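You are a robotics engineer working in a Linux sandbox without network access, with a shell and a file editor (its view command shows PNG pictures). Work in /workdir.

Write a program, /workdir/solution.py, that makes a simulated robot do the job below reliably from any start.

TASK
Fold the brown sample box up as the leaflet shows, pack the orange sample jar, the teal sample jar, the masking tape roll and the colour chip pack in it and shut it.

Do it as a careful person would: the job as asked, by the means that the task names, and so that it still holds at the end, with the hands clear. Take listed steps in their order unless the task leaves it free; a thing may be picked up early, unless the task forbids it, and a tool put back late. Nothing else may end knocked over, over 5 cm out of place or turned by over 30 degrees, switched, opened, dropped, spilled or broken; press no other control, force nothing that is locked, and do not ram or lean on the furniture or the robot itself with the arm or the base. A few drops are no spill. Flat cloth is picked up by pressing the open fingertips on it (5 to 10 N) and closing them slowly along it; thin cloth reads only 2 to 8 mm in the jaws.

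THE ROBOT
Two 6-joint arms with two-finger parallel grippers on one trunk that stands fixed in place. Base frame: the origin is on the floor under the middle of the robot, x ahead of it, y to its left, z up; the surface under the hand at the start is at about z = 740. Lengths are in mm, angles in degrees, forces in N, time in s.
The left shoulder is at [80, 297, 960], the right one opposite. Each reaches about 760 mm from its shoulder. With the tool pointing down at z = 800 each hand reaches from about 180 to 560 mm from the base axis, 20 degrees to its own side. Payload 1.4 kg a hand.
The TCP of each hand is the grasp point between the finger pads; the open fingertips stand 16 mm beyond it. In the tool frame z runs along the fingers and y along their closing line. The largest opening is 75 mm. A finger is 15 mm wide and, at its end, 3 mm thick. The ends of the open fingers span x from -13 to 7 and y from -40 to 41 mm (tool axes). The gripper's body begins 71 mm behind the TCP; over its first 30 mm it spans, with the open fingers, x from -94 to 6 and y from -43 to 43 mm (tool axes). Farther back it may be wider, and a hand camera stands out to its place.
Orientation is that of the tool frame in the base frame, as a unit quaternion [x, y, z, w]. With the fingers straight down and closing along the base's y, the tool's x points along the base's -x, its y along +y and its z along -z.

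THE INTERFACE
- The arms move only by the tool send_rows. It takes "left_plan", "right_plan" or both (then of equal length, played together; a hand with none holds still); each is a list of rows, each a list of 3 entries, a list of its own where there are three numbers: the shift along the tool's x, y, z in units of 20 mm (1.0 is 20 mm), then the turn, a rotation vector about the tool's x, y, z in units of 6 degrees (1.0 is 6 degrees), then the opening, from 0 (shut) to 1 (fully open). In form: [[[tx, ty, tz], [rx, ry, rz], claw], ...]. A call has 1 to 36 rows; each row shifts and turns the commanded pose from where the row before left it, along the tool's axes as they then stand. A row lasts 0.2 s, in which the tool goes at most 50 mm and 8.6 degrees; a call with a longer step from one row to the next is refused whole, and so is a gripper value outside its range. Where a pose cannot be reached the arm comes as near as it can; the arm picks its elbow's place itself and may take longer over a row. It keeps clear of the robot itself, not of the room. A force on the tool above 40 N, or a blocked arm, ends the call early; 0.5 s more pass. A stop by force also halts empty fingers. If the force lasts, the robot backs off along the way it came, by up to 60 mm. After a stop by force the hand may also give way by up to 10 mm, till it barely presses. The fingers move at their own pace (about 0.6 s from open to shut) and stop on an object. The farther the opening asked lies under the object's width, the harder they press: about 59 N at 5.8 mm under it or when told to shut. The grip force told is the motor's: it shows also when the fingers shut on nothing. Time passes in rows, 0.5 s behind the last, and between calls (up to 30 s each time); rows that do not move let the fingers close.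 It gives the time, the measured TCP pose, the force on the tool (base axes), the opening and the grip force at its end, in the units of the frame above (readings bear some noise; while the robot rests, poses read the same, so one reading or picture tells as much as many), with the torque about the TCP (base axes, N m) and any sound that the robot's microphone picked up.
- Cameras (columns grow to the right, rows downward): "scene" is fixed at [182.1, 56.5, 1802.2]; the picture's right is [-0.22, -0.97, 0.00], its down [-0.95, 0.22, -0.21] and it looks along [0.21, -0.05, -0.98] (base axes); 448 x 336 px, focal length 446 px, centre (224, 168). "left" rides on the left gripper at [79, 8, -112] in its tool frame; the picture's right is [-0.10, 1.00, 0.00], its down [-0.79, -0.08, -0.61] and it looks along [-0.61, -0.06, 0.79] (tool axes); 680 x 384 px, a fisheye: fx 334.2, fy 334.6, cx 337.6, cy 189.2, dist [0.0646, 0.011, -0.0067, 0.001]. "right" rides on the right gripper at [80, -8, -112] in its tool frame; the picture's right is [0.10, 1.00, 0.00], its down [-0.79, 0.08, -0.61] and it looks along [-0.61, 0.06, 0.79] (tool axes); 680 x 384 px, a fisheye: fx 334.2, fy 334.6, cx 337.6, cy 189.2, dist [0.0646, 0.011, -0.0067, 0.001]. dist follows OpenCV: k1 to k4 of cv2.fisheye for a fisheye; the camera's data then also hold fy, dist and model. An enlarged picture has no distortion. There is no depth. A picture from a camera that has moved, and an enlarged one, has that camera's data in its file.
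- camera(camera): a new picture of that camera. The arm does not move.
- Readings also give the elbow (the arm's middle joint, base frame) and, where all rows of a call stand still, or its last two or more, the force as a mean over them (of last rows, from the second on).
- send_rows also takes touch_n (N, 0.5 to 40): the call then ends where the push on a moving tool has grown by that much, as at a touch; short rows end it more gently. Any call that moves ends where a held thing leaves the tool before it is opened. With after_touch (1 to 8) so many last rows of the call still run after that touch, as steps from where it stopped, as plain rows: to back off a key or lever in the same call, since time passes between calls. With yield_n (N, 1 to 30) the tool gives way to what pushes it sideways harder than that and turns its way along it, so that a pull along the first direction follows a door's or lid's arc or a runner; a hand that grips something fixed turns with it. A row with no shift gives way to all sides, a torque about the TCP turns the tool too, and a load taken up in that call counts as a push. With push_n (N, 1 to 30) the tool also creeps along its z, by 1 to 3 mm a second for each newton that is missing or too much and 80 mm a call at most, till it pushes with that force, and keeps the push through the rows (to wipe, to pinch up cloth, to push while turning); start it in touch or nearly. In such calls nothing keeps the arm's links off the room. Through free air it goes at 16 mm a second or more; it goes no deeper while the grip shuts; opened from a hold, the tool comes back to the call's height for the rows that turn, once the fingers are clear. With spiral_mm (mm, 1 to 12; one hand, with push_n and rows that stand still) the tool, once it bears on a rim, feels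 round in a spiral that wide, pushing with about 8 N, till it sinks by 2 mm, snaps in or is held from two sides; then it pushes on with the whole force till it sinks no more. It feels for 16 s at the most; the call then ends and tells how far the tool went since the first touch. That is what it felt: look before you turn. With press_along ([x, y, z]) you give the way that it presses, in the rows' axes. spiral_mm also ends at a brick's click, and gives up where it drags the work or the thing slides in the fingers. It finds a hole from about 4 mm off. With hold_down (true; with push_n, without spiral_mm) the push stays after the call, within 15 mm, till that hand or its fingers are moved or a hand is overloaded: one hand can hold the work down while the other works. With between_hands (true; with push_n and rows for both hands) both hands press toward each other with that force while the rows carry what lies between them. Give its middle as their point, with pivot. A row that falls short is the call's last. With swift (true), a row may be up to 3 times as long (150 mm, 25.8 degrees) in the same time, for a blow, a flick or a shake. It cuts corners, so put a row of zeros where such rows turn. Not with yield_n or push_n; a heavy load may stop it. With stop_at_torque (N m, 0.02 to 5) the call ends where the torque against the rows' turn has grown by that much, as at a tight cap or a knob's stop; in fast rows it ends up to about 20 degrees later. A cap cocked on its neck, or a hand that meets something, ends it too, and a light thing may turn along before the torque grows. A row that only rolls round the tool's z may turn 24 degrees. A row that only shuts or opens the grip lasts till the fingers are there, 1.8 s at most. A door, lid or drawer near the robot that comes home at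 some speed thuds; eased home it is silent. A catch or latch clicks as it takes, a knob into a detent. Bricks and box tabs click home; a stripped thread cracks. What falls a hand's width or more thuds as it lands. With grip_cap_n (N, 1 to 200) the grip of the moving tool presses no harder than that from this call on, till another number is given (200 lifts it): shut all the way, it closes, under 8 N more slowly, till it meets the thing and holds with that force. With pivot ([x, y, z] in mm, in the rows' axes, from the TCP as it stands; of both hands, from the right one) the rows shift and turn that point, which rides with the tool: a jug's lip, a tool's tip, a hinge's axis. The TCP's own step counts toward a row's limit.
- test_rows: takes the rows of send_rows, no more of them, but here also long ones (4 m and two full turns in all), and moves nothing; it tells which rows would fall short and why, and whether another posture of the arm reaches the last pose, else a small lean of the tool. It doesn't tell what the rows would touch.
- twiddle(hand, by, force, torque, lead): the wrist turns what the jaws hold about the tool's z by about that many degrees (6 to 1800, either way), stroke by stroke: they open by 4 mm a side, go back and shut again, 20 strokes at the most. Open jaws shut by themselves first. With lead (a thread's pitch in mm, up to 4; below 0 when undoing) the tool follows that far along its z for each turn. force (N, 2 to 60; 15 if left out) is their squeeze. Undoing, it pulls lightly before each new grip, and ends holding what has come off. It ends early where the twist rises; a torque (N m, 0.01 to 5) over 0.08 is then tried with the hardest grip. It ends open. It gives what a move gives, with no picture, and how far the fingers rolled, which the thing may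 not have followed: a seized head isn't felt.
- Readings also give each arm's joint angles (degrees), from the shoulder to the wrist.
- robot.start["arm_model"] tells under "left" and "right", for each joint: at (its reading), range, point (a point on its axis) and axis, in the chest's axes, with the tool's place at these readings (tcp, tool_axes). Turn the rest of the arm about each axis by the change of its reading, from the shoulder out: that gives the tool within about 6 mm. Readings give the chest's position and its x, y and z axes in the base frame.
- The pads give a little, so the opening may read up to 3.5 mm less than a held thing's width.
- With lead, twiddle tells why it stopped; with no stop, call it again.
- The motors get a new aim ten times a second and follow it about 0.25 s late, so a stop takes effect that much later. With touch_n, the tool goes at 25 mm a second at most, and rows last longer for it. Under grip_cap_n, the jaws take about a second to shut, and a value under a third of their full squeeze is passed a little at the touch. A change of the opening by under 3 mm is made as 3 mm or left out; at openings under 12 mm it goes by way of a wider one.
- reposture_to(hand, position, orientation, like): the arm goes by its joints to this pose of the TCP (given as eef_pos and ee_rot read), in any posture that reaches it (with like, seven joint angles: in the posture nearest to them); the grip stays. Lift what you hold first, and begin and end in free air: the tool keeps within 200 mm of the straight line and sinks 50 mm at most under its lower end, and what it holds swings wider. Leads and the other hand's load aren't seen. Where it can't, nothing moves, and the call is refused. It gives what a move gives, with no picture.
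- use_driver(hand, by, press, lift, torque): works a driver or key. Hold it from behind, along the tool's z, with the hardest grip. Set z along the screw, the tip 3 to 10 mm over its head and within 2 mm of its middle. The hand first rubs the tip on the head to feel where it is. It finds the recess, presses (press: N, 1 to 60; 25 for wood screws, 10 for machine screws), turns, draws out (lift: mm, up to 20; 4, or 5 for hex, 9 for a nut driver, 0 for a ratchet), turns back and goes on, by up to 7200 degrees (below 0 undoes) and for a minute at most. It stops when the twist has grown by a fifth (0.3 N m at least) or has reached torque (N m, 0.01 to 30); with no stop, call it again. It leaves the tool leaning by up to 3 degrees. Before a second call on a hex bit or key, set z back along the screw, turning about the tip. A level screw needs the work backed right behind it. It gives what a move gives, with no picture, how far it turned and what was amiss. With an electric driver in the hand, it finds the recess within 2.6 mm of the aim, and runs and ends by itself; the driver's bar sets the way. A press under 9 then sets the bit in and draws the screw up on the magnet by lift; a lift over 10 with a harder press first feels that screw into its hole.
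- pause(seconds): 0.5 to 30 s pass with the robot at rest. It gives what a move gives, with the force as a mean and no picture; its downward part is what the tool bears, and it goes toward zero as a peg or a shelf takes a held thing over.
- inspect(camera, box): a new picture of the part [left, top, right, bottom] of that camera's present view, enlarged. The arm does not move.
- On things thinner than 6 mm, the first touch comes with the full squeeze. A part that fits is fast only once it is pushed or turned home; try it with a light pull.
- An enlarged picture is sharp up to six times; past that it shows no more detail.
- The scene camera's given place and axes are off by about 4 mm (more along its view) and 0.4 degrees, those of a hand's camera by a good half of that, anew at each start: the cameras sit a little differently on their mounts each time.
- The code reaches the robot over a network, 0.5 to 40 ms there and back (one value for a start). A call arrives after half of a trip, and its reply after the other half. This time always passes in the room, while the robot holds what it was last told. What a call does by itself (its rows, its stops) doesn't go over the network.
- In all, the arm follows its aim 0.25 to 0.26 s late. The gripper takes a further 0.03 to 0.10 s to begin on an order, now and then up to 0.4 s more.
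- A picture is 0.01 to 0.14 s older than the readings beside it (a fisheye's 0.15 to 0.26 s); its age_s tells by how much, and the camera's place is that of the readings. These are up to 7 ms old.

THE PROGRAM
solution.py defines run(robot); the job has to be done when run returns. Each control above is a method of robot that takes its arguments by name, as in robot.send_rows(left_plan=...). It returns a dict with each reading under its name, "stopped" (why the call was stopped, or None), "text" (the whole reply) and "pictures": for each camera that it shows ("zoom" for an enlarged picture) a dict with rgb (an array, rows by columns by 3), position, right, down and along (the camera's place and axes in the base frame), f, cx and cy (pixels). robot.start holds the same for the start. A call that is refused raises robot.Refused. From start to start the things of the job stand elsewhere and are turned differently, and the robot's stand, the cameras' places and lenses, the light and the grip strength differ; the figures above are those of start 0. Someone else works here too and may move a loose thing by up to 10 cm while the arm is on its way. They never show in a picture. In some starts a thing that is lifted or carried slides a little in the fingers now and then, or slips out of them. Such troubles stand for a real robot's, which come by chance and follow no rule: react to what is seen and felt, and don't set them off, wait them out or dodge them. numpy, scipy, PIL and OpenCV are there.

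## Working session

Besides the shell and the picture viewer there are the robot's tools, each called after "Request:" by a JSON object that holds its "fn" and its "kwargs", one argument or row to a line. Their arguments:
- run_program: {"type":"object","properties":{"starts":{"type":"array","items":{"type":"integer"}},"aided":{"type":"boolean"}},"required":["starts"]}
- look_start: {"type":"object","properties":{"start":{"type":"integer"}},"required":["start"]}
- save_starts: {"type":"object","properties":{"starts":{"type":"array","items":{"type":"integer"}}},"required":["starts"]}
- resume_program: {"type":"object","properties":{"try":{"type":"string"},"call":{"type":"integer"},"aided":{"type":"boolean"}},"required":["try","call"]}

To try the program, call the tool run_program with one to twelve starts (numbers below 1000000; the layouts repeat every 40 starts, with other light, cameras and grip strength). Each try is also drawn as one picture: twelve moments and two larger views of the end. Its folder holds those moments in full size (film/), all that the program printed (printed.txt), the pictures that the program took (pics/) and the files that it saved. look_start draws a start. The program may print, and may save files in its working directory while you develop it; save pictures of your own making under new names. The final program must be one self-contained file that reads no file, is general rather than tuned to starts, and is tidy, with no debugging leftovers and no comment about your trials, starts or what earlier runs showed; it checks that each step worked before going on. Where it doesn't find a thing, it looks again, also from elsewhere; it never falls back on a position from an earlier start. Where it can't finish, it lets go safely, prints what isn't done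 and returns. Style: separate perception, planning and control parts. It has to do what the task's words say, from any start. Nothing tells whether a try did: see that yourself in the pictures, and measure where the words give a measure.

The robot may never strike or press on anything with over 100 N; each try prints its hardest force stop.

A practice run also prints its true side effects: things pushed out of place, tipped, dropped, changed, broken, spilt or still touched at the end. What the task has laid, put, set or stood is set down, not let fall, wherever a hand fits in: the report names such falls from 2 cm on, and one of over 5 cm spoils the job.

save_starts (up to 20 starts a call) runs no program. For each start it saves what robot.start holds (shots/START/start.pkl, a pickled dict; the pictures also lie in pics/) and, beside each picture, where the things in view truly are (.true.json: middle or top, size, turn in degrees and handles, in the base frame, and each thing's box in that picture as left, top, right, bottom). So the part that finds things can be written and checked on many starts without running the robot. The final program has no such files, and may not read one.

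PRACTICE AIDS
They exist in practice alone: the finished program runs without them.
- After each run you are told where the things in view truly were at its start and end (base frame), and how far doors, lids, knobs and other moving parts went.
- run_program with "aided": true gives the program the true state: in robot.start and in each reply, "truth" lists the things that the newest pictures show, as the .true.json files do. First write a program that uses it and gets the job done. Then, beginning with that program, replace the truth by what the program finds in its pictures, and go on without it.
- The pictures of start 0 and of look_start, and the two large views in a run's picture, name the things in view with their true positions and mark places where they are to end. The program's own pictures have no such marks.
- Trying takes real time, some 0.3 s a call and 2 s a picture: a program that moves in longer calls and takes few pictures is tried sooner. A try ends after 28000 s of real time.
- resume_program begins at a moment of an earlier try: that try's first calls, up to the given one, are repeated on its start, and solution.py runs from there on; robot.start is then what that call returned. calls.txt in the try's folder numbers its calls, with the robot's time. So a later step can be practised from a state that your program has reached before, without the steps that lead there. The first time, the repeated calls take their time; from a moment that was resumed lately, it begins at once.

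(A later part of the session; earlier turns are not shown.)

```bash
cd /workdir && cat fin/c_vision.py
```

```text
# ---------------------------------------------------------------- perception

def ramp(x, low, high):
    return np.clip((x - low) / (high - low), 0, 1)


def blur(image, sigma):
    return cv2.GaussianBlur(image.astype(np.float32), (0, 0), sigma)


def sample(image, pixels):
    """Values at pixel positions; zero outside the picture."""
    return ndimage.map_coordinates(image, [pixels[..., 1], pixels[..., 0]], order=1)


class View:
    """A picture with its camera; `free` marks the pixels that the camera's own hand does not hide."""

    def __init__(self, picture):
        self.rgb = picture['rgb']
        self.T = pose(picture['position'], Rotation.from_matrix(
            np.column_stack([picture['right'], picture['down'], picture['along']])).as_matrix())
        self.f = np.array([picture['f'], picture.get('fy', picture['f'])])
        self.c = np.array([picture['cx'], picture['cy']]) - 0.5
        self.dist = picture.get('dist') if picture.get('model') == 'fisheye' else None
        self.free = np.pad(np.ones(np.array(self.rgb.shape[:2]) - 6, np.float32), 3)

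    @property
    def eye(self):
        return self.T[:3, 3]

    def project(self, points):
        p = apply(inv(self.T), points)
        if self.dist is None:
            return p[..., :2] / np.maximum(p[..., 2:], 1e-3) * self.f + self.c
        r = np.maximum(np.hypot(p[..., 0], p[..., 1]), 1e-9)
        t = np.minimum(np.arctan2(r, p[..., 2]), 1.6)
        return p[..., :2] * (t * self.stretch(t) / r)[..., None] * self.f + self.c

    def stretch(self, t):
        k, t2 = self.dist, t * t
        return 1 + t2 * (k[0] + t2 * (k[1] + t2 * (k[2] + t2 * k[3])))

    def rays(self, pixels):
        m = (np.asarray(pixels, float) - self.c) / self.f
        if self.dist is None:
            d = np.concatenate([m, np.ones_like(m[..., :1])], -1)
        else:
            t = r = np.maximum(np.hypot(m[..., 0], m[..., 1]), 1e-9)
            for _ in range(8):
                t = r / self.stretch(t)
            d = np.concatenate([m * (np.sin(t) / r)[..., None], np.cos(t)[..., None]], -1)
        return unit(d) @ self.T[:3, :3].T

    def on_plane(self, pixels, z):
        d = self.rays(pixels)
        return self.eye + d * ((z - self.eye[2]) / d[..., 2:])

    def hide_hand(self, T, width):
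        """Marks the fingers and the body of a hand as hidden."""
        profile = [(0, -6), (20, -23), (40, -40), (54, -58), (64, -78), (72, -98), (82, -98)]
        parts = [list(itertools.product((-96, 8), np.linspace(-50, 50, 5), (-64, -100)))]
        for side in (1, -1):
            parts.append([(x, side * (width / 2 + y), TIP - s) for s, back in profile
                          for x in (8, back) for y in (0, 3 + 0.33 * s)])
        mask = np.zeros(self.free.shape, np.uint8)
        for part in parts:
            cv2.fillConvexPoly(mask, cv2.convexHull(self.project(apply(T, part)).astype(np.int32)), 1)
        self.free[cv2.dilate(mask, np.ones((15, 15))) > 0] = 0

    def chroma(self):
        """Logarithms of red over green, of green over blue and of the brightness."""
        level = np.log(blur(self.rgb, 0.6) + 4)
        return level[..., 0] - level[..., 1], level[..., 1] - level[..., 2], level.mean(-1)


def outline_samples(spacing=5.0):
    """Points along all panels' outlines: panel, place, direction, outward normal, and whether flutes show."""
    rows = []
    for index, (_, _, _, outline) in enumerate(PANELS.values()):
        corners = np.c_[outline, np.zeros(len(outline))]
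        for a, b in zip(corners, np.roll(corners, -1, 0)):
            count, along = int(np.linalg.norm(b - a) / spacing), unit(b - a)
            outward = np.cross(along, Z)
            for s in (np.arange(count) + 0.5) / max(count, 1):
                point = a + s * (b - a)
                joined = any(cv2.pointPolygonTest(np.float32(other[3]), (point + 0.7 * outward)[:2].tolist(), False) > 0
                             for other in PANELS.values())
                rows.append((index, point, along, outward, abs(along[1]) > 0.6 and not joined))
    return [np.array(column) for column in zip(*rows)]


SAMPLES = outline_samples()
CARRIES = np.array([[hinge in lineage(name) for hinge in HINGES] for name in PANELS])


def first_hit(poses, eye, points):
    """Where each ray from the eye meets the card, as a share of the way to its point (inf: nowhere), and its normal there."""
    shares = []
    for name, (normals, offsets) in PLANES.items():
        P = poses[name]
        turned = normals @ P[:3, :3].T
        rate = turned @ (points - eye).T
        share = (offsets - turned @ (eye - P[:3, 3]))[:, None] / np.where(abs(rate) < 1e-9, 1e-9, rate)
        enter, leave = np.where(rate < 0, share, 0).max(0), np.where(rate >= 0, share, np.inf).min(0)
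        shares.append(np.where(enter < leave, enter, np.inf))
    return np.min(shares, 0), np.array([poses[name][:3, 2] for name in PLANES])[np.argmin(shares, 0)]


OUTLINE, SHADE, FLUTES = range(3)


class Marks:
    """What a picture should show of a box: its outline, edges before card of another shade, and dark flutes."""

    def __init__(self, view, box, every=1):
        poses = box.poses()
        panel, point, along, outward, fluted = (column[::every] for column in SAMPLES)
        P = np.array(list(poses.values()))[panel]
        turn = lambda vectors: np.einsum('nij,nj->ni', P[:, :3, :3], vectors)
        point, along, outward, up = turn(point) + P[:, :3, 3], turn(along), turn(outward), P[:, :3, 2]
        sight, distance = unit(view.eye - point), np.linalg.norm(view.eye - point, axis=1)
        facing, above = (sight * outward).sum(1), (sight * up).sum(1)
        face = np.where(facing > 0, -np.sign(above), np.sign(above))[:, None] * up
        rim, away = point + CARD / 2 * face, outward + face
        seen = np.flatnonzero(sample(view.free, view.project(point)) > 0.9)
        probes = np.r_[(rim + 0.4 * away)[seen], (rim + 3 * away)[seen], (point + 0.4 * outward)[seen]]
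        share, behind = first_hit(poses, view.eye, probes)
        beside, beyond, edge = (share.reshape(3, -1) - 1) * distance[seen]
        unlike = abs((behind[len(seen):2 * len(seen)] * up[seen]).sum(1)) < 0.8
        flutes = (fluted & (facing * CARD * view.f[0] / distance > 3))[seen] & (edge > 0)
        kinds = [np.isinf(beside) & np.isinf(beyond),
                 np.isfinite(beside + beyond) & (beside > 6) & (beyond > 6) & unlike & ~flutes, flutes]
        self.kind, index = np.nonzero(kinds)
        index = seen[index]
        self.panel, self.point = panel[index], np.where(self.kind[:, None] == FLUTES, point[index], rim[index])
        self.pixel = view.project(self.point)
        across = unit(view.project(self.point + along[index]) - self.pixel) @ [[0, 1], [-1, 0]]
        outside = view.project(self.point + 0.4 * away[index]) - self.pixel
        self.normal = across * np.sign((across * outside).sum(1))[:, None]
        self.view, self.poses = view, poses

    def jacobian(self):
        """Pixels that each mark moves across itself for each mm and degree of the box's numbers."""
        pull = np.stack([((self.view.project(self.point + 0.1 * axis) - self.pixel) * self.normal).sum(1) * 10
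                         for axis in (X, Y, Z)], 1)
        moment, B = np.cross(self.point, pull), self.poses['base']
        swing = lambda point, axis: (moment @ axis - pull @ np.cross(axis, point)) * np.pi / 180
        columns = list((pull @ B[:3, :3]).T) + [swing(B[:3, 3], axis) for axis in B[:3, :3].T]
        for name, carried in zip(HINGES, CARRIES[self.panel].T):
            _, point, axis, _ = PANELS[name]
            columns.append(carried * swing(apply(self.poses[name], [*point, 0]), self.poses[name][:3, :3] @ axis))
        return np.array(columns).T


ADRIFT, LEVEL, MEASURED = [20, 20, 20, 8, 8, 8], [20, 20, 1.2, 0.3, 0.3, 8], [2.5, 2.5, 1.5, 0.3, 0.3, 0.7]


def foreknowledge(loose, spread=LEVEL):
    """What is known of the box's pose and creases before a picture, as an information matrix."""
    return np.diag(np.array(spread + [12 if name in loose else 1 for name in HINGES], float) ** -2)


class Sight:
    """Fits the model of the box to one picture."""

    def __init__(self, view):
        self.view = view
        red, yellow, light = view.chroma()
        brown = (red > 0.1) & (red < 0.42) & (yellow > 0.12) & (yellow < 0.55) & (light > 4.2)
        usual = (np.median(red[brown]), np.median(yellow[brown])) if brown.sum() > 200 else (0.24, 0.31)
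        red, yellow = red - usual[0], yellow - usual[1]
        self.card = (ramp(red, -0.2, -0.04) * ramp(yellow - 1.5 * np.maximum(red, 0), 0.55, 0.3)).astype(np.float32)
        filled = cv2.morphologyEx(light, cv2.MORPH_CLOSE, np.ones((7, 7)))
        self.holes = ramp(filled - light, 0.12, 0.6) * ramp(blur(self.card, 0.8), 0.3, 0.6)
        self.light, self.blurred = light, {}

    def response(self, marks, pixels, scale):
        """How well pixels (marks by alternatives) show their marks, from 0 to 1."""
        if scale not in self.blurred:
            sigma = max(scale, 1.2)
            self.blurred[scale] = (blur(self.card, 0.6 * scale), blur(self.light, 0.6 * scale),
                                   blur(self.holes, sigma) * (1.5 + 1.2 * sigma))
        card, light, holes = self.blurred[scale]
        step = 1.3 * scale * marks.normal[:, None]
        inner, outer, response = pixels - step, pixels + step, np.zeros(pixels.shape[:2])
        outline, shade, flutes = (marks.kind == kind for kind in (OUTLINE, SHADE, FLUTES))
        response[outline] = sample(card, inner[outline]) - sample(card, outer[outline])
        contrast = abs(sample(light, inner[shade]) - sample(light, outer[shade]))
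        response[shade] = contrast / (contrast + 0.12) * ramp(sample(card, pixels[shade]), 0.5, 0.8)
        response[flutes] = np.tanh(sample(holes, pixels[flutes]))
        return response

    def merit(self, marks, pixels, scale):
        shown = sample(self.view.free, pixels) > 0.9
        return ((self.response(marks, pixels, scale) - 0.3) * shown).sum(0)

    def seek_place(self, box, reach, turn, scale):
        """The best place on the table within a reach and a turn of the present one."""
        marks = Marks(self.view, box, every=2)
        spacing = scale * np.linalg.norm(self.view.eye - box.at(0, 0)) / self.view.f[0]
        steps = lambda limit, step: np.linspace(-limit, limit, 2 * int(limit / step + 1) + 1)
        shifts = np.array(list(itertools.product(steps(reach, spacing), steps(reach, spacing), [0])))
        middle, found = marks.point.mean(0) if len(marks.point) else box.at(0, 0), []
        for angle in steps(turn, 0.35 * spacing):
            D = about(middle, Z, angle)
            merit = self.merit(marks, self.view.project(apply(D, marks.point)[:, None] + shifts), scale)
            merit -= 0.5 * (np.linalg.norm(shifts, axis=1) / reach + abs(angle) / turn)
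            found.append((merit.max(), angle, pose(shifts[merit.argmax()]) @ D))
        return box.changed(max(found, key=lambda entry: entry[:2])[2] @ box.B)

    def seek_angle(self, box, name, low, high):
        """The best angle of one crease."""
        def merit(angle):
            marks = Marks(self.view, box.changed(**{name: angle}), every=2)
            return self.merit(marks, marks.pixel[:, None], 3)[0] - 0.01 * abs(angle - box.angles[name])
        step = 1.5 if name in ('back', 'lid') else 4
        return box.changed(**{name: max(np.arange(low, high + step, step), key=merit)})

    def locate(self, box, loose, ranges, wide):
        """Finds the box near where it is expected; `ranges` gives creases that may be anywhere between two angles."""
        if wide:
            box = self.seek_place(box, 120, 30, 12)
        box = self.seek_place(box, 18, 6, 5)
        for name, (low, high) in ranges.items():
            box = self.seek_angle(box, name, low, high)
        return self.refine(box, loose)

    def locate_flat(self, box, wide):
        """Finds the flat blank when the camera's height and tilt are in doubt too."""
        if wide:
            box = self.seek_place(box, 120, 20, 14)
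        return self.refine(self.seek_place(box, 25, 6, 7), spread=ADRIFT, radii=(24, 16, 10, 6, 4, 3, 2))

    def refine(self, box, loose=(), spread=LEVEL, radii=(8, 5, 3, 2)):
        """Least squares on the marks."""
        prior = foreknowledge(loose, spread)
        total = np.zeros(len(prior))
        for radius in radii:
            marks = Marks(self.view, box)
            offsets = np.arange(-radius, radius + 0.1, 0.25)
            pixels = marks.pixel[:, None] + offsets[:, None] * marks.normal[:, None]
            response = self.response(marks, pixels, 1) * (sample(self.view.free, pixels) > 0.9)
            best = (response * (1 - 0.3 * (offsets / radius) ** 2)).argmax(1)
            near = np.maximum(response - 0.7 * response[np.arange(len(best)), best, None], 0)
            near *= abs(offsets - offsets[best, None]) < 2.1
            miss = (near * offsets).sum(1) / np.maximum(near.sum(1), 1e-9)
            trust = ramp(response.max(1), 0.25, 0.6) * np.where(marks.kind == OUTLINE, 1, 0.6)
            J, change = marks.jacobian(), np.zeros(len(prior))
            for _ in range(6):
                weight = trust / (1 + ((miss - J @ change) / (0.3 + 0.2 * radius)) ** 2)
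                information = J.T @ (J * weight[:, None]) + prior
                change = np.linalg.solve(information, J.T @ (weight * miss) - prior @ total)
            total += change
            box = Box(box.B @ nudge(change), {name: box.angles[name] + turn for name, turn in zip(HINGES, change[6:])})
        found = (trust > 0.2) & (abs(miss - J @ change) < 1.3)
        return Fit(box, np.linalg.inv(information), marks.panel, found)


class Fit:
    """A box as fitted to a picture."""

    def __init__(self, box, covariance, panels, found):
        self.box, self.covariance, self.panels, self.found = box, covariance, panels, found

    def share(self, name=None):
        """Share of the marks that were found: of all, or of those that a crease carries."""
        chosen = CARRIES[self.panels, HINGES.index(name)] if name else np.ones(len(self.found), bool)
        return self.found[chosen].sum() / (chosen.sum() + 2)

    def spread(self, name):
        index = 6 + HINGES.index(name)
        return np.sqrt(self.covariance[index, index])

    @property
    def firm(self):
        deviation = np.sqrt(np.diag(self.covariance))
        return self.share() > 0.55 and deviation[:2].max() < 1.5 and deviation[5] < 0.7


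GRID = 5.0
MAP_X, MAP_Y = np.arange(50, 900, GRID), np.arange(-800, 600, GRID)


def top_map(view, image, z=TABLE):
    """An image of a view laid out on a level plane, rows along x and columns along y."""
    points = np.stack(np.broadcast_arrays(MAP_X[:, None], MAP_Y, z), -1)
    return sample(image * view.free, view.project(points))


def find_blank(view):
    """The flat blank's likeliest places in a picture of the whole table, best first."""
    card = 2 * top_map(view, Sight(view).card).astype(np.float32) - 0.7
    found = []
    for turn in range(-70, 71, 2):
        shape = np.zeros((161, 161), np.uint8)
        for panel in PANELS.values():
            corners = np.array(panel[3]) @ rot(Z, turn)[:2, :2].T / GRID + 80
            cv2.fillConvexPoly(shape, np.round(corners[:, ::-1] * 16).astype(np.int32), 1, shift=4)
        template = 3.0 * shape - 2.0 * cv2.dilate(shape, np.ones((9, 9)))
        merit = cv2.filter2D(card, -1, template, borderType=cv2.BORDER_CONSTANT)
        i, j = np.unravel_index(merit.argmax(), merit.shape)
        found.append((merit[i, j] / shape.sum(), MAP_X[i], MAP_Y[j], turn))
    return [Box(box_pose(*entry[1:])) for entry in sorted(found, reverse=True)]


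def largest_patch(mask):
    labels, count = ndimage.label(mask)
    return labels == 1 + np.argmax(np.bincount(labels.ravel(), minlength=2)[1:]) if count else mask


class Table:
    """The free part of the table: bounded by its front edge, the right edge of the mat, and the tray."""

    def __init__(self, views):
        green = blue = False
        for view in views:
            red, yellow, light = view.chroma()
            steep = np.hypot(MAP_X[:, None] - view.eye[0], MAP_Y - view.eye[1]) < 2.2 * (view.eye[2] - TABLE)
            green |= steep & (top_map(view, (red < -0.22) & (yellow > 0.08) & (yellow < 0.5) & (light > 3.3)) > 0.5)
            blue |= steep & (top_map(view, (red < -0.22) & (yellow < -0.25) & (light > 3.0), TABLE + 8) > 0.5)
        green, blue = (ndimage.binary_opening(mask, np.ones((3, 3))) for mask in (green, blue))
        rows, columns = np.flatnonzero(green.sum(1) * GRID > 70), np.flatnonzero(green.sum(0) * GRID > 70)
        i, j = np.nonzero(largest_patch(ndimage.binary_closing(blue, np.ones((5, 5)))))
        if min(len(rows), len(columns)) * GRID < 200 or len(i) * GRID ** 2 < 12000:
            raise Failure('the mat or the tray was not found')
        self.edge, self.right = MAP_X[rows[0]] - 30, MAP_Y[columns[0]]
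        self.tray = cv2.boxPoints(cv2.minAreaRect(np.float32(np.c_[MAP_X[i], MAP_Y[j]]))).astype(float)

    def from_tray(self, points):
        normals, offsets = panel_planes(self.tray)
        return (points[..., :2] @ normals[:4, :2].T - offsets[:4]).max(-1)


class Fingertip:
    """One open fingertip as its hand's camera shows it: dark against the brightest ground seen so far."""

    def __init__(self, side, mount):
        self.middle = np.array([2.8, 39.8 * side, 12.0])
        sight = unit(self.middle - mount[:3, 3])
        up = unit(Z - sight * sight[2])
        across, down = np.meshgrid(np.arange(-18, 18, 0.25), np.arange(15, -19, -0.25))
        self.points = apply(inv(mount), self.middle + across[..., None] * np.cross(up, sight) + down[..., None] * up)
        self.patch = 0

    def add(self, view):
        self.patch = np.maximum(self.patch, sample(blur(view.rgb[..., 0], 0.5), view.project(apply(view.T, self.points))))
        dark = largest_patch(self.patch < np.percentile(self.patch, [8, 60]).mean())
        self.ray = unit(self.points[dark & (np.cumsum(dark.sum(1)) < 800)[:, None]].mean(0))

    def miss(self, mount):
        return np.cross(mount[:3, :3] @ self.ray, self.middle - mount[:3, 3])


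class Calibration:
    """Joint offsets and camera mount of one arm, from its pictures of the blank and of its own fingertips."""

    def __init__(self, hand, mount):
        self.hand, self.given, self.mount = hand, mount, mount
        self.numbers, self.samples, self.places = np.zeros(12), [], []
        self.tips = [Fingertip(side, mount) for side in (1, -1)]

    @property
    def offset(self):
        return self.numbers[:6]

    def correct(self, picture, width):
        """The view of a picture from where the camera truly was."""
        view = View(picture)
        view.q = joints(self.hand, view.T @ inv(self.given))
        T = chain(self.hand, view.q + self.offset)
        view.T = T @ self.mount
        view.hide_hand(T, width)
        return view

    def begin(self, box, doubt):
        """The pictures that follow show the blank at one place, known so far to within some mm."""
        self.places.append((np.array(box.place), doubt * np.array([1, 1, 0.2])))

    def add(self, view, fit):
        """Takes in a picture and gives the place of the blank."""
        B = fit.box.B
        _, points, directions = linkage(self.hand, view.q + self.offset)
        play = 0.2 * np.c_[np.cross(directions, B[:3, 3] - points) @ B[:3, :3] * np.pi / 180, directions @ B[:3, :3]]
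        covariance = fit.covariance[:6, :6] + play.T @ play + np.diag([0.3] * 3 + [0.1] * 3) ** 2
        self.samples.append((view.q, inv(view.T) @ B, np.linalg.inv(np.linalg.cholesky(covariance)), len(self.places) - 1))
        guess, doubt = (np.array(column) for column in zip(*self.places))
        for tip in self.tips:
            tip.add(view)

        def misses(x):
            places, mount = x[12:].reshape(-1, 3), self.given @ nudge(x[6:12])
            rows = [x[:12] / np.repeat([3, 2, 0.3], [6, 3, 3]), ((places - guess) / doubt).ravel()]
            rows += [tip.miss(mount) / 0.25 for tip in self.tips if len(self.samples) > 2]
            for q, seen, weight, index in self.samples:
                E = inv(box_pose(*places[index])) @ chain(self.hand, q + x[:6]) @ mount @ seen
                rows.append(weight @ np.r_[E[:3, 3], rotvec(E[:3, :3])])
            return np.concatenate(rows)

        x = least_squares(misses, np.r_[self.numbers, guess.ravel()], loss='soft_l1', f_scale=2, ftol=1e-4).x
        self.numbers, self.mount = x[:12], self.given @ nudge(x[6:12])
        return Box(box_pose(*x[-3:]))
```

```bash
cd /workdir && cat fin/d_control.py && cat fin/f_job.py
```

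```text
# ---------------------------------------------------------------- control

STIFFNESS = np.array([80, 80, 80, 20, 10, 10.0])
FRICTION = np.array([0.18, 1.1, 0.6, 0.55, 0.6, 0.6])
STRAIGHT = 17.0


class Stopped(Failure):
    """An arm met something that it should not have."""


class Step:
    """A true tool pose, a jaw opening and the wrench that the tool is to exert there."""

    def __init__(self, T, jaws=None, force=(0, 0, 0), at=None, moment=(0, 0, 0), dwell=0):
        lever = np.zeros(3) if at is None else at - T[:3, 3]
        self.T, self.jaws, self.dwell = T, jaws, dwell
        self.wrench = np.r_[force, np.cross(lever, force) + moment]


class Move:
    """Steps made in one go. Then, in this order, the arm may settle, work its jaws and wait."""

    def __init__(self, *steps, stride=25, turn=5, lead=1.0, settle=0, jaws=None, grip=200, wait=0):
        self.steps = [step if isinstance(step, Step) else Step(step) for step in steps]
        self.stride, self.turn, self.lead = stride, turn, lead
        self.settle, self.jaws, self.grip, self.wait = settle, jaws, grip, wait


class Arm:
    """Turns true tool poses into rows for one soft arm: its aim leads the goal by the joints' give and friction."""

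    def __init__(self, hand, start):
        self.hand = hand
        self.update(start)
        self.calibration = Calibration(hand, inv(self.read) @ View(start['pictures'][hand]).T)
        self.view = self.calibration.correct(start['pictures'][hand], OPEN)
        self.jaws, self.adrift = min(self.width, OPEN), False
        self.resync()

    def update(self, reply):
        get = lambda key: reply[f'{self.hand}_{key}']
        self.read = pose(get('eef_pos'), Rotation.from_quat(get('ee_rot')).as_matrix())
        self.width, self.posture = get('width'), list(get('joint angles'))

    def resync(self):
        self.aim, self.goal, self.trim = self.read, Step(self.at), np.zeros(6)

    @property
    def at(self):
        return chain(self.hand, joints(self.hand, self.read) + self.calibration.offset)

    def room(self, T):
        return room(self.hand, T, self.calibration.offset)

    def command(self, q, wrench):
        q = q - self.calibration.offset + self.trim + np.degrees(joint_torques(self.hand, q, wrench) / STIFFNESS)
        q[2] = max(q[2], STRAIGHT)
        return chain(self.hand, np.clip(q, *LIMITS.T))

    def aims(self, move):
        aims, last = [], joints(self.hand, self.goal.T)
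        for step in move.steps:
            self.jaws = self.jaws if step.jaws is None else float(np.clip(step.jaws, 0, OPEN))
            far, angle = gap(self.goal.T, step.T)
            push = np.linalg.norm(step.wrench[:3] - self.goal.wrench[:3])
            count = int(np.ceil(max(far / move.stride, angle / move.turn, push / 5, 0.1)))
            for s in np.arange(1, count + 1) / count:
                q = joints(self.hand, blend(self.goal.T, step.T, s))
                self.trim = np.clip(self.trim + 3 * (q - last), -move.lead * FRICTION, move.lead * FRICTION)
                aims.append((self.command(q, (1 - s) * self.goal.wrench + s * step.wrench), self.jaws))
                last = q
            aims += aims[-1:] * step.dwell
            self.goal = step
        return aims

    def correction(self):
        """Aims that overcome the friction which keeps the joints short of the goal."""
        q = joints(self.hand, self.goal.T)
        error = q - joints(self.hand, self.at)
        held = joints(self.hand, self.aim) - joints(self.hand, self.read)
        way = np.sign(error)
        self.trim = np.where(abs(error) > 0.08, way * np.maximum(0.85 * FRICTION, way * held), 0.5 * held)
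        return [(self.command(q, self.goal.wrench), self.jaws)] * 2

    def rows(self, aims):
        """Up to a call's worth of rows, each with its aim and the number of aims reached by then."""
        rows, last = [], self.aim
        for index, (T, jaws) in enumerate(aims):
            far, angle = gap(last, T)
            count, first = int(np.ceil(max(far / 48, angle / 8.3, 0.1))), last
            for s in np.arange(1, count + 1) / count:
                aim = blend(first, T, s)
                D, last = inv(last) @ aim, aim
                row = [(D[:3, 3] / 20).tolist(), (rotvec(D[:3, :3]) / 6).tolist(), jaws / OPEN]
                rows.append((row, aim, index + int(s == 1)))
        return rows[:36]


class Rig:
    """Both arms, the cameras and the microphone."""

    def __init__(self, robot):
        self.robot, self.clicks = robot, 0
        self.arms = {hand: Arm(hand, robot.start) for hand in SIDE}

    def call(self, control, **arguments):
        try:
            reply = getattr(self.robot, control)(**arguments)
        except self.robot.Refused as refusal:
            for arm in self.arms.values():
                arm.goal = Step(arm.at)
            raise Stopped(f'{control} was refused: {refusal}')
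        if 'left_eef_pos' in reply:
            for arm in self.arms.values():
                arm.update(reply)
        self.clicks += sum(line.count('click') for line in reply['text'].split('\n') if line.startswith('heard'))
        return reply

    def send(self, arm, aims, **options):
        """Plays aims. A stop takes both arms' aims back to where they are; a change in the grip is no reason to end."""
        while aims:
            rows, targets, done = zip(*arm.rows(aims))
            reply = self.call('send_rows', **{arm.hand + '_plan': list(rows)}, **options)
            stopped = reply['stopped'] or ('would meet' in reply['text'] and 'it would have met the robot') or ''
            for each in self.arms.values():
                each.adrift |= bool(reply['stopped']) or each is arm and 'out of reach' in reply['text']
            if 'held thing left' in stopped:
                other = next(other for other in self.arms.values() if other is not arm)
                pressing, other.aim, arm.aim = other.aim, other.read, arm.read
                if other.goal.wrench.any():
                    self.send(other, [(pressing, other.jaws)])
                row = re.search(r'stopped in row (\d+)', reply['text'])
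                aims = aims[min(done[int(row[1]) - 1 if row else -1], len(aims) - 1):]
            elif stopped:
                for each in self.arms.values() if reply['stopped'] else [arm]:
                    each.resync()
                raise Stopped(f'the {arm.hand} arm was stopped: {stopped}')
            else:
                arm.aim, aims = targets[-1], aims[done[-1]:]

    def perform(self, hand, *moves):
        arm = self.arms[hand]
        for move in moves:
            self.send(arm, arm.aims(move))
            for _ in range(3 if move.settle else 0):
                if gap(arm.at, arm.goal.T)[0] > move.settle:
                    self.send(arm, arm.correction())
            if move.jaws is not None:
                arm.jaws = float(move.jaws)
                self.send(arm, [(arm.aim, arm.jaws)], grip_cap_n=move.grip)
            if move.wait:
                self.call('pause', seconds=move.wait)

    def anchor(self, hand):
        """In free air: gives the arm a known aim again after it fell short of one."""
        arm = self.arms[hand]
        if arm.adrift:
            T = arm.read
            self.call('reposture_to', hand=hand, position=T[:3, 3].tolist(), like=arm.posture,
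                      orientation=Rotation.from_matrix(T[:3, :3]).as_quat().tolist())
            arm.resync()
            arm.aim, arm.adrift = T, False

    def picture(self, camera):
        return self.call('camera', camera=camera)['pictures'][camera]

    def look(self, hand):
        arm = self.arms[hand]
        return arm.calibration.correct(self.picture(hand), arm.width)


# ---------------------------------------------------------------- the job

EARS = ('near front ear', 'far front ear', 'near back ear', 'far back ear')
ROUGH_TURNS = ((0, 0, 0), (55, 0, 20), (-55, 0, -20), (0, -25, 0), (0, 20, 0))
FINE_TURNS = ((0, 0, 35), (0, 0, -35), (90, 0, -30), (-90, 0, 30), (90, 15, 20), (-90, 15, -20), (20, -20, 0))


class Job:
    def __init__(self, robot):
        self.rig = Rig(robot)
        self.arms = self.rig.arms
        self.scene = View(robot.start['pictures']['scene'])
        self.box = self.table = None

    # ------------------------------------------------------------ moving and looking

    def other(self, hand):
        return self.arms['left' if hand == 'right' else 'right']

    def go(self, hand, T, jaws=OPEN):
        """Takes a hand through free air to a pose; false if it was stopped on the way."""
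        self.rig.anchor(hand)
        try:
            self.rig.perform(hand, route(self.arms[hand], self.box, T, jaws))
        except Stopped:
            self.withdraw(hand)
            return False
        self.rig.anchor(hand)
        return True

    def park(self, hand):
        if gap(self.arms[hand].goal.T, PARK[hand])[0] > 30:
            self.go(hand, PARK[hand])

    def withdraw(self, hand):
        """Stops pressing, lets go and backs away."""
        arm = self.arms[hand]
        for _ in range(3):
            T = arm.at
            with contextlib.suppress(Stopped):
                return self.rig.perform(hand, Move(T, lead=0, jaws=min(arm.width + 20, OPEN)),
                                        Move(eased(hand, pose(30 * Z) @ T @ pose(-40 * Z)), stride=15))
        raise Failure(f'the {hand} hand is caught')

    def best(self, plans):
        return max(plans, key=lambda plan: plan.rating(self.arms[plan.hand].calibration.offset))

    def act(self, planner, *arguments):
        """Carries out the best of a planner's plans, after a last look from where it begins; false if that failed."""
        for _ in range(3):
            plan = self.best(planner(self.box, *arguments))
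            hand, arm = plan.hand, self.arms[plan.hand]
            if plan.room(arm.calibration.offset) < -2:
                raise Failure(f'the {hand} arm cannot reach the box where it lies')
            if self.go(hand, plan.steps[0].T, plan.steps[0].jaws):
                fit = Sight(self.rig.look(hand)).refine(self.box, spread=MEASURED, radii=(12, 8, 5, 3, 2))
                if len(fit.found) < 20:
                    return self.carry_out(plan)
                if fit.share() > 0.4:
                    plan.shift(fit.box.B @ inv(self.box.B))
                    return self.carry_out(plan)
            self.observe(hand)
        return False

    def carry_out(self, plan):
        try:
            self.rig.perform(plan.hand, *plan.moves)
        except Stopped:
            self.withdraw(plan.hand)
            return False
        return True

    def observe(self, hand, *loose, **ranges):
        """Measures the box's place and its loose creases, from elsewhere if the first picture does not tell."""
        arm, used, placed = self.arms[hand], [], 0
        loose = list(dict.fromkeys([*ranges, *loose]))
        for attempt in range(5):
            if attempt == 2 and not placed and not self.other(hand).goal.wrench.any():
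                self.overlook()
            looks = plan_looks(arm, self.box, self.other(hand), loose)
            looks = [T for T in looks if all(gap(T, U)[1] > 35 for U in used)] or looks
            if not looks:
                break
            used.append(looks[0])
            self.go(hand, looks[0])
            sight = Sight(self.rig.look(hand))
            fit = sight.locate(self.box, loose, ranges, False)
            if fit.share() < 0.6:
                fit = max(fit, sight.locate(self.box, loose, ranges, True), key=lambda fit: fit.found.sum())
            if fit.firm:
                angles = {name: fit.box.angles[name] for name in loose if fit.spread(name) < 3 and fit.share(name) > 0.3}
                self.box, placed = self.box.changed(box_pose(*fit.box.place), **angles), placed + 1
                if placed == 3 or all(name in angles for name in ranges):
                    return
        if not placed:
            raise Failure('the box could not be made out')

    def overlook(self):
        """Finds the box anew with the scene camera."""
        for hand in SIDE:
            self.park(hand)
        self.scene = View(self.rig.picture('scene'))
        sight = Sight(self.scene)
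        self.box = sight.seek_place(sight.seek_place(self.box, 200, 50, 4), 15, 5, 1.5)

    def calibrate(self, hand, turns, doubt):
        """Looks at the flat blank with the wrist turned in several ways."""
        arm, views = self.arms[hand], []
        calibration = arm.calibration
        calibration.begin(self.box, doubt)
        for turn in turns:
            known = len(calibration.samples)
            for T in plan_looks(arm, self.box, self.other(hand), turns=[turn], heights=(100, 130) if known > 1 else (160,))[:1]:
                self.go(hand, T)
                views.append(self.rig.look(hand))
                sight = Sight(views[-1])
                fit = sight.locate_flat(self.box, known < 2)
                if fit.share() < 0.6:
                    fit = sight.locate_flat(self.box, known >= 2)
                if fit.share() > 0.6:
                    if known > 2 and gap(fit.box.B, self.box.B)[0] > 20:
                        calibration.begin(fit.box, 20)
                    self.box = calibration.add(views[-1], fit)
                    arm.goal = Step(arm.at)
        for view in views:
            view.T = chain(hand, view.q + calibration.offset) @ calibration.mount
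        return views

    def make_room(self, forecast):
        """Moves the box to where the arms can do all that a forecast lists."""
        turnable = max(self.box.angles['near'], self.box.angles['far']) > 60
        for _ in range(3):
            B, gain = choose_place(self.box, self.table, [list(plans) for plans in forecast(self.box)], self.arms, turnable)
            if gain < 3:
                return
            if self.act(plan_carry if turnable else plan_drag, B):
                self.box = self.box.changed(B)
            self.observe('right', 'near', 'far')

    # ------------------------------------------------------------ the steps

    def survey(self):
        self.box = find_blank(self.scene)[0]
        self.park('left')
        views = self.calibrate('right', ROUGH_TURNS, 12)
        if len(self.arms['right'].calibration.samples) < 3:
            for hand in SIDE:
                self.park(hand)
            self.box = find_blank(View(self.rig.picture('scene')))[0]
            views += self.calibrate('right', ROUGH_TURNS, 12)
        self.park('right')
        self.table = Table(views + [self.scene, View(self.rig.picture('scene'))])
        self.make_room(forecast_walls)
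        self.calibrate('right', FINE_TURNS, 5)
        self.park('right')
        self.calibrate('left', ROUGH_TURNS + FINE_TURNS[:4], 2)
        self.park('left')
        if min(len(arm.calibration.samples) for arm in self.arms.values()) < 4:
            raise Failure('the blank could not be made out')
        self.observe('right')

    def stand(self, name, least, held):
        """Folds a panel that lies on the table until it rests at an angle."""
        for _ in range(9):
            angle = self.box.angles[name]
            if angle >= least:
                return
            if angle < 12:
                self.act(plan_crease, name)
                expected = 18
            elif angle < 45 or held < 135:
                self.act(plan_stand, name, held)
                expected = rest_angle(held) - 5
            else:
                self.act(plan_overfold, name, held)
                expected, held, least = rest_angle(held), held + 6, least - 1.5
            self.box = self.box.changed(**{name: expected})
            self.observe('right', *branch(name), **{name: (-4, 112)})
        if self.box.angles[name] < least:
            raise Failure(f'the {name} panel would not stay up')

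    def fold_sides(self):
        self.stand('far', 86, 148)
        self.make_room(forecast_walls)
        self.stand('near', 86, 148)

    def fold_ears(self):
        for _ in range(4):
            if self.box.angles['inner'] < 12:
                self.act(plan_crease, 'inner')
                self.box = self.box.changed(inner=19)
                self.observe('right', inner=(-4, 48))
        for ear in EARS:
            held = 146
            for _ in range(4):
                if self.box.angles[ear] < 80:
                    self.act(plan_ear, ear, held)
                    self.box, held = self.box.changed(**{ear: rest_angle(held)}), held + 3
                    self.observe('right', *branch(PANELS[ear][0]), **{ear: (-44, 120)})
            if self.box.angles[ear] < 75:
                raise Failure(f'the {ear} would not stay in')

    def raise_front(self):
        self.act(plan_pin)
        self.observe('left')
        for _ in range(3):
            self.act(plan_raise_front)
            self.box = self.box.changed(front=49)
            self.observe('left', 'inner', *EARS[:2], front=(-4, 100))
            if self.box.angles['front'] > 35:
                return
        raise Failure('the front wall would not stay up')

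    def lock_front(self):
        if self.best(plan_roll_over(self.box)).rating(self.arms['left'].calibration.offset) < 5:
            self.withdraw('right')
            self.park('left')
            self.make_room(forecast_front)
            self.act(plan_pin)
            self.observe('left')
        clicks = self.rig.clicks
        self.act(plan_roll_over)
        self.box = self.box.changed(front=90, top=72, inner=104)
        self.observe('left', 'front', 'top', 'inner')
        for _ in range(3):
            if self.rig.clicks < clicks + 2:
                self.act(plan_lock)
        if self.rig.clicks < clicks + 2:
            raise Failure('the front wall did not lock')
        self.box = self.box.changed(front=90, top=80, inner=100, near=90, far=90, **dict.fromkeys(EARS[:2], 90))
        self.withdraw('right')
        self.park('left')
        self.observe('right')

    def fold_wings(self):
        self.make_room(forecast_wings)
        for wing in ('far wing', 'near wing'):
            self.stand(wing, 85, 149)

    def fold_flap(self):
        self.stand('flap', 48, 100)

    def steps(self):
        return [(self.survey, 'finding the blank'), (self.fold_sides, 'folding the sides up'),
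                (self.fold_ears, 'folding the ears in'), (self.raise_front, 'raising the front wall'),
                (self.lock_front, 'locking the front wall'), (self.fold_wings, 'folding the wings'),
                (self.fold_flap, 'folding the tuck flap')]

    def let_go(self):
        for hand, arm in self.arms.items():
            try:
                if arm.at[2, 3] < TABLE + 100 or arm.goal.wrench.any():
                    self.withdraw(hand)
                self.park(hand)
            except Stopped:
                pass


def run(robot):
    job = Job(robot)
    steps = job.steps()
    for index, (step, _) in enumerate(steps):
        try:
            step()
        except Failure as failure:
            print(f'Stopped because {failure}. Not done: ' + ', '.join(name for _, name in steps[index:]) + '.')
            break
    job.let_go()
```

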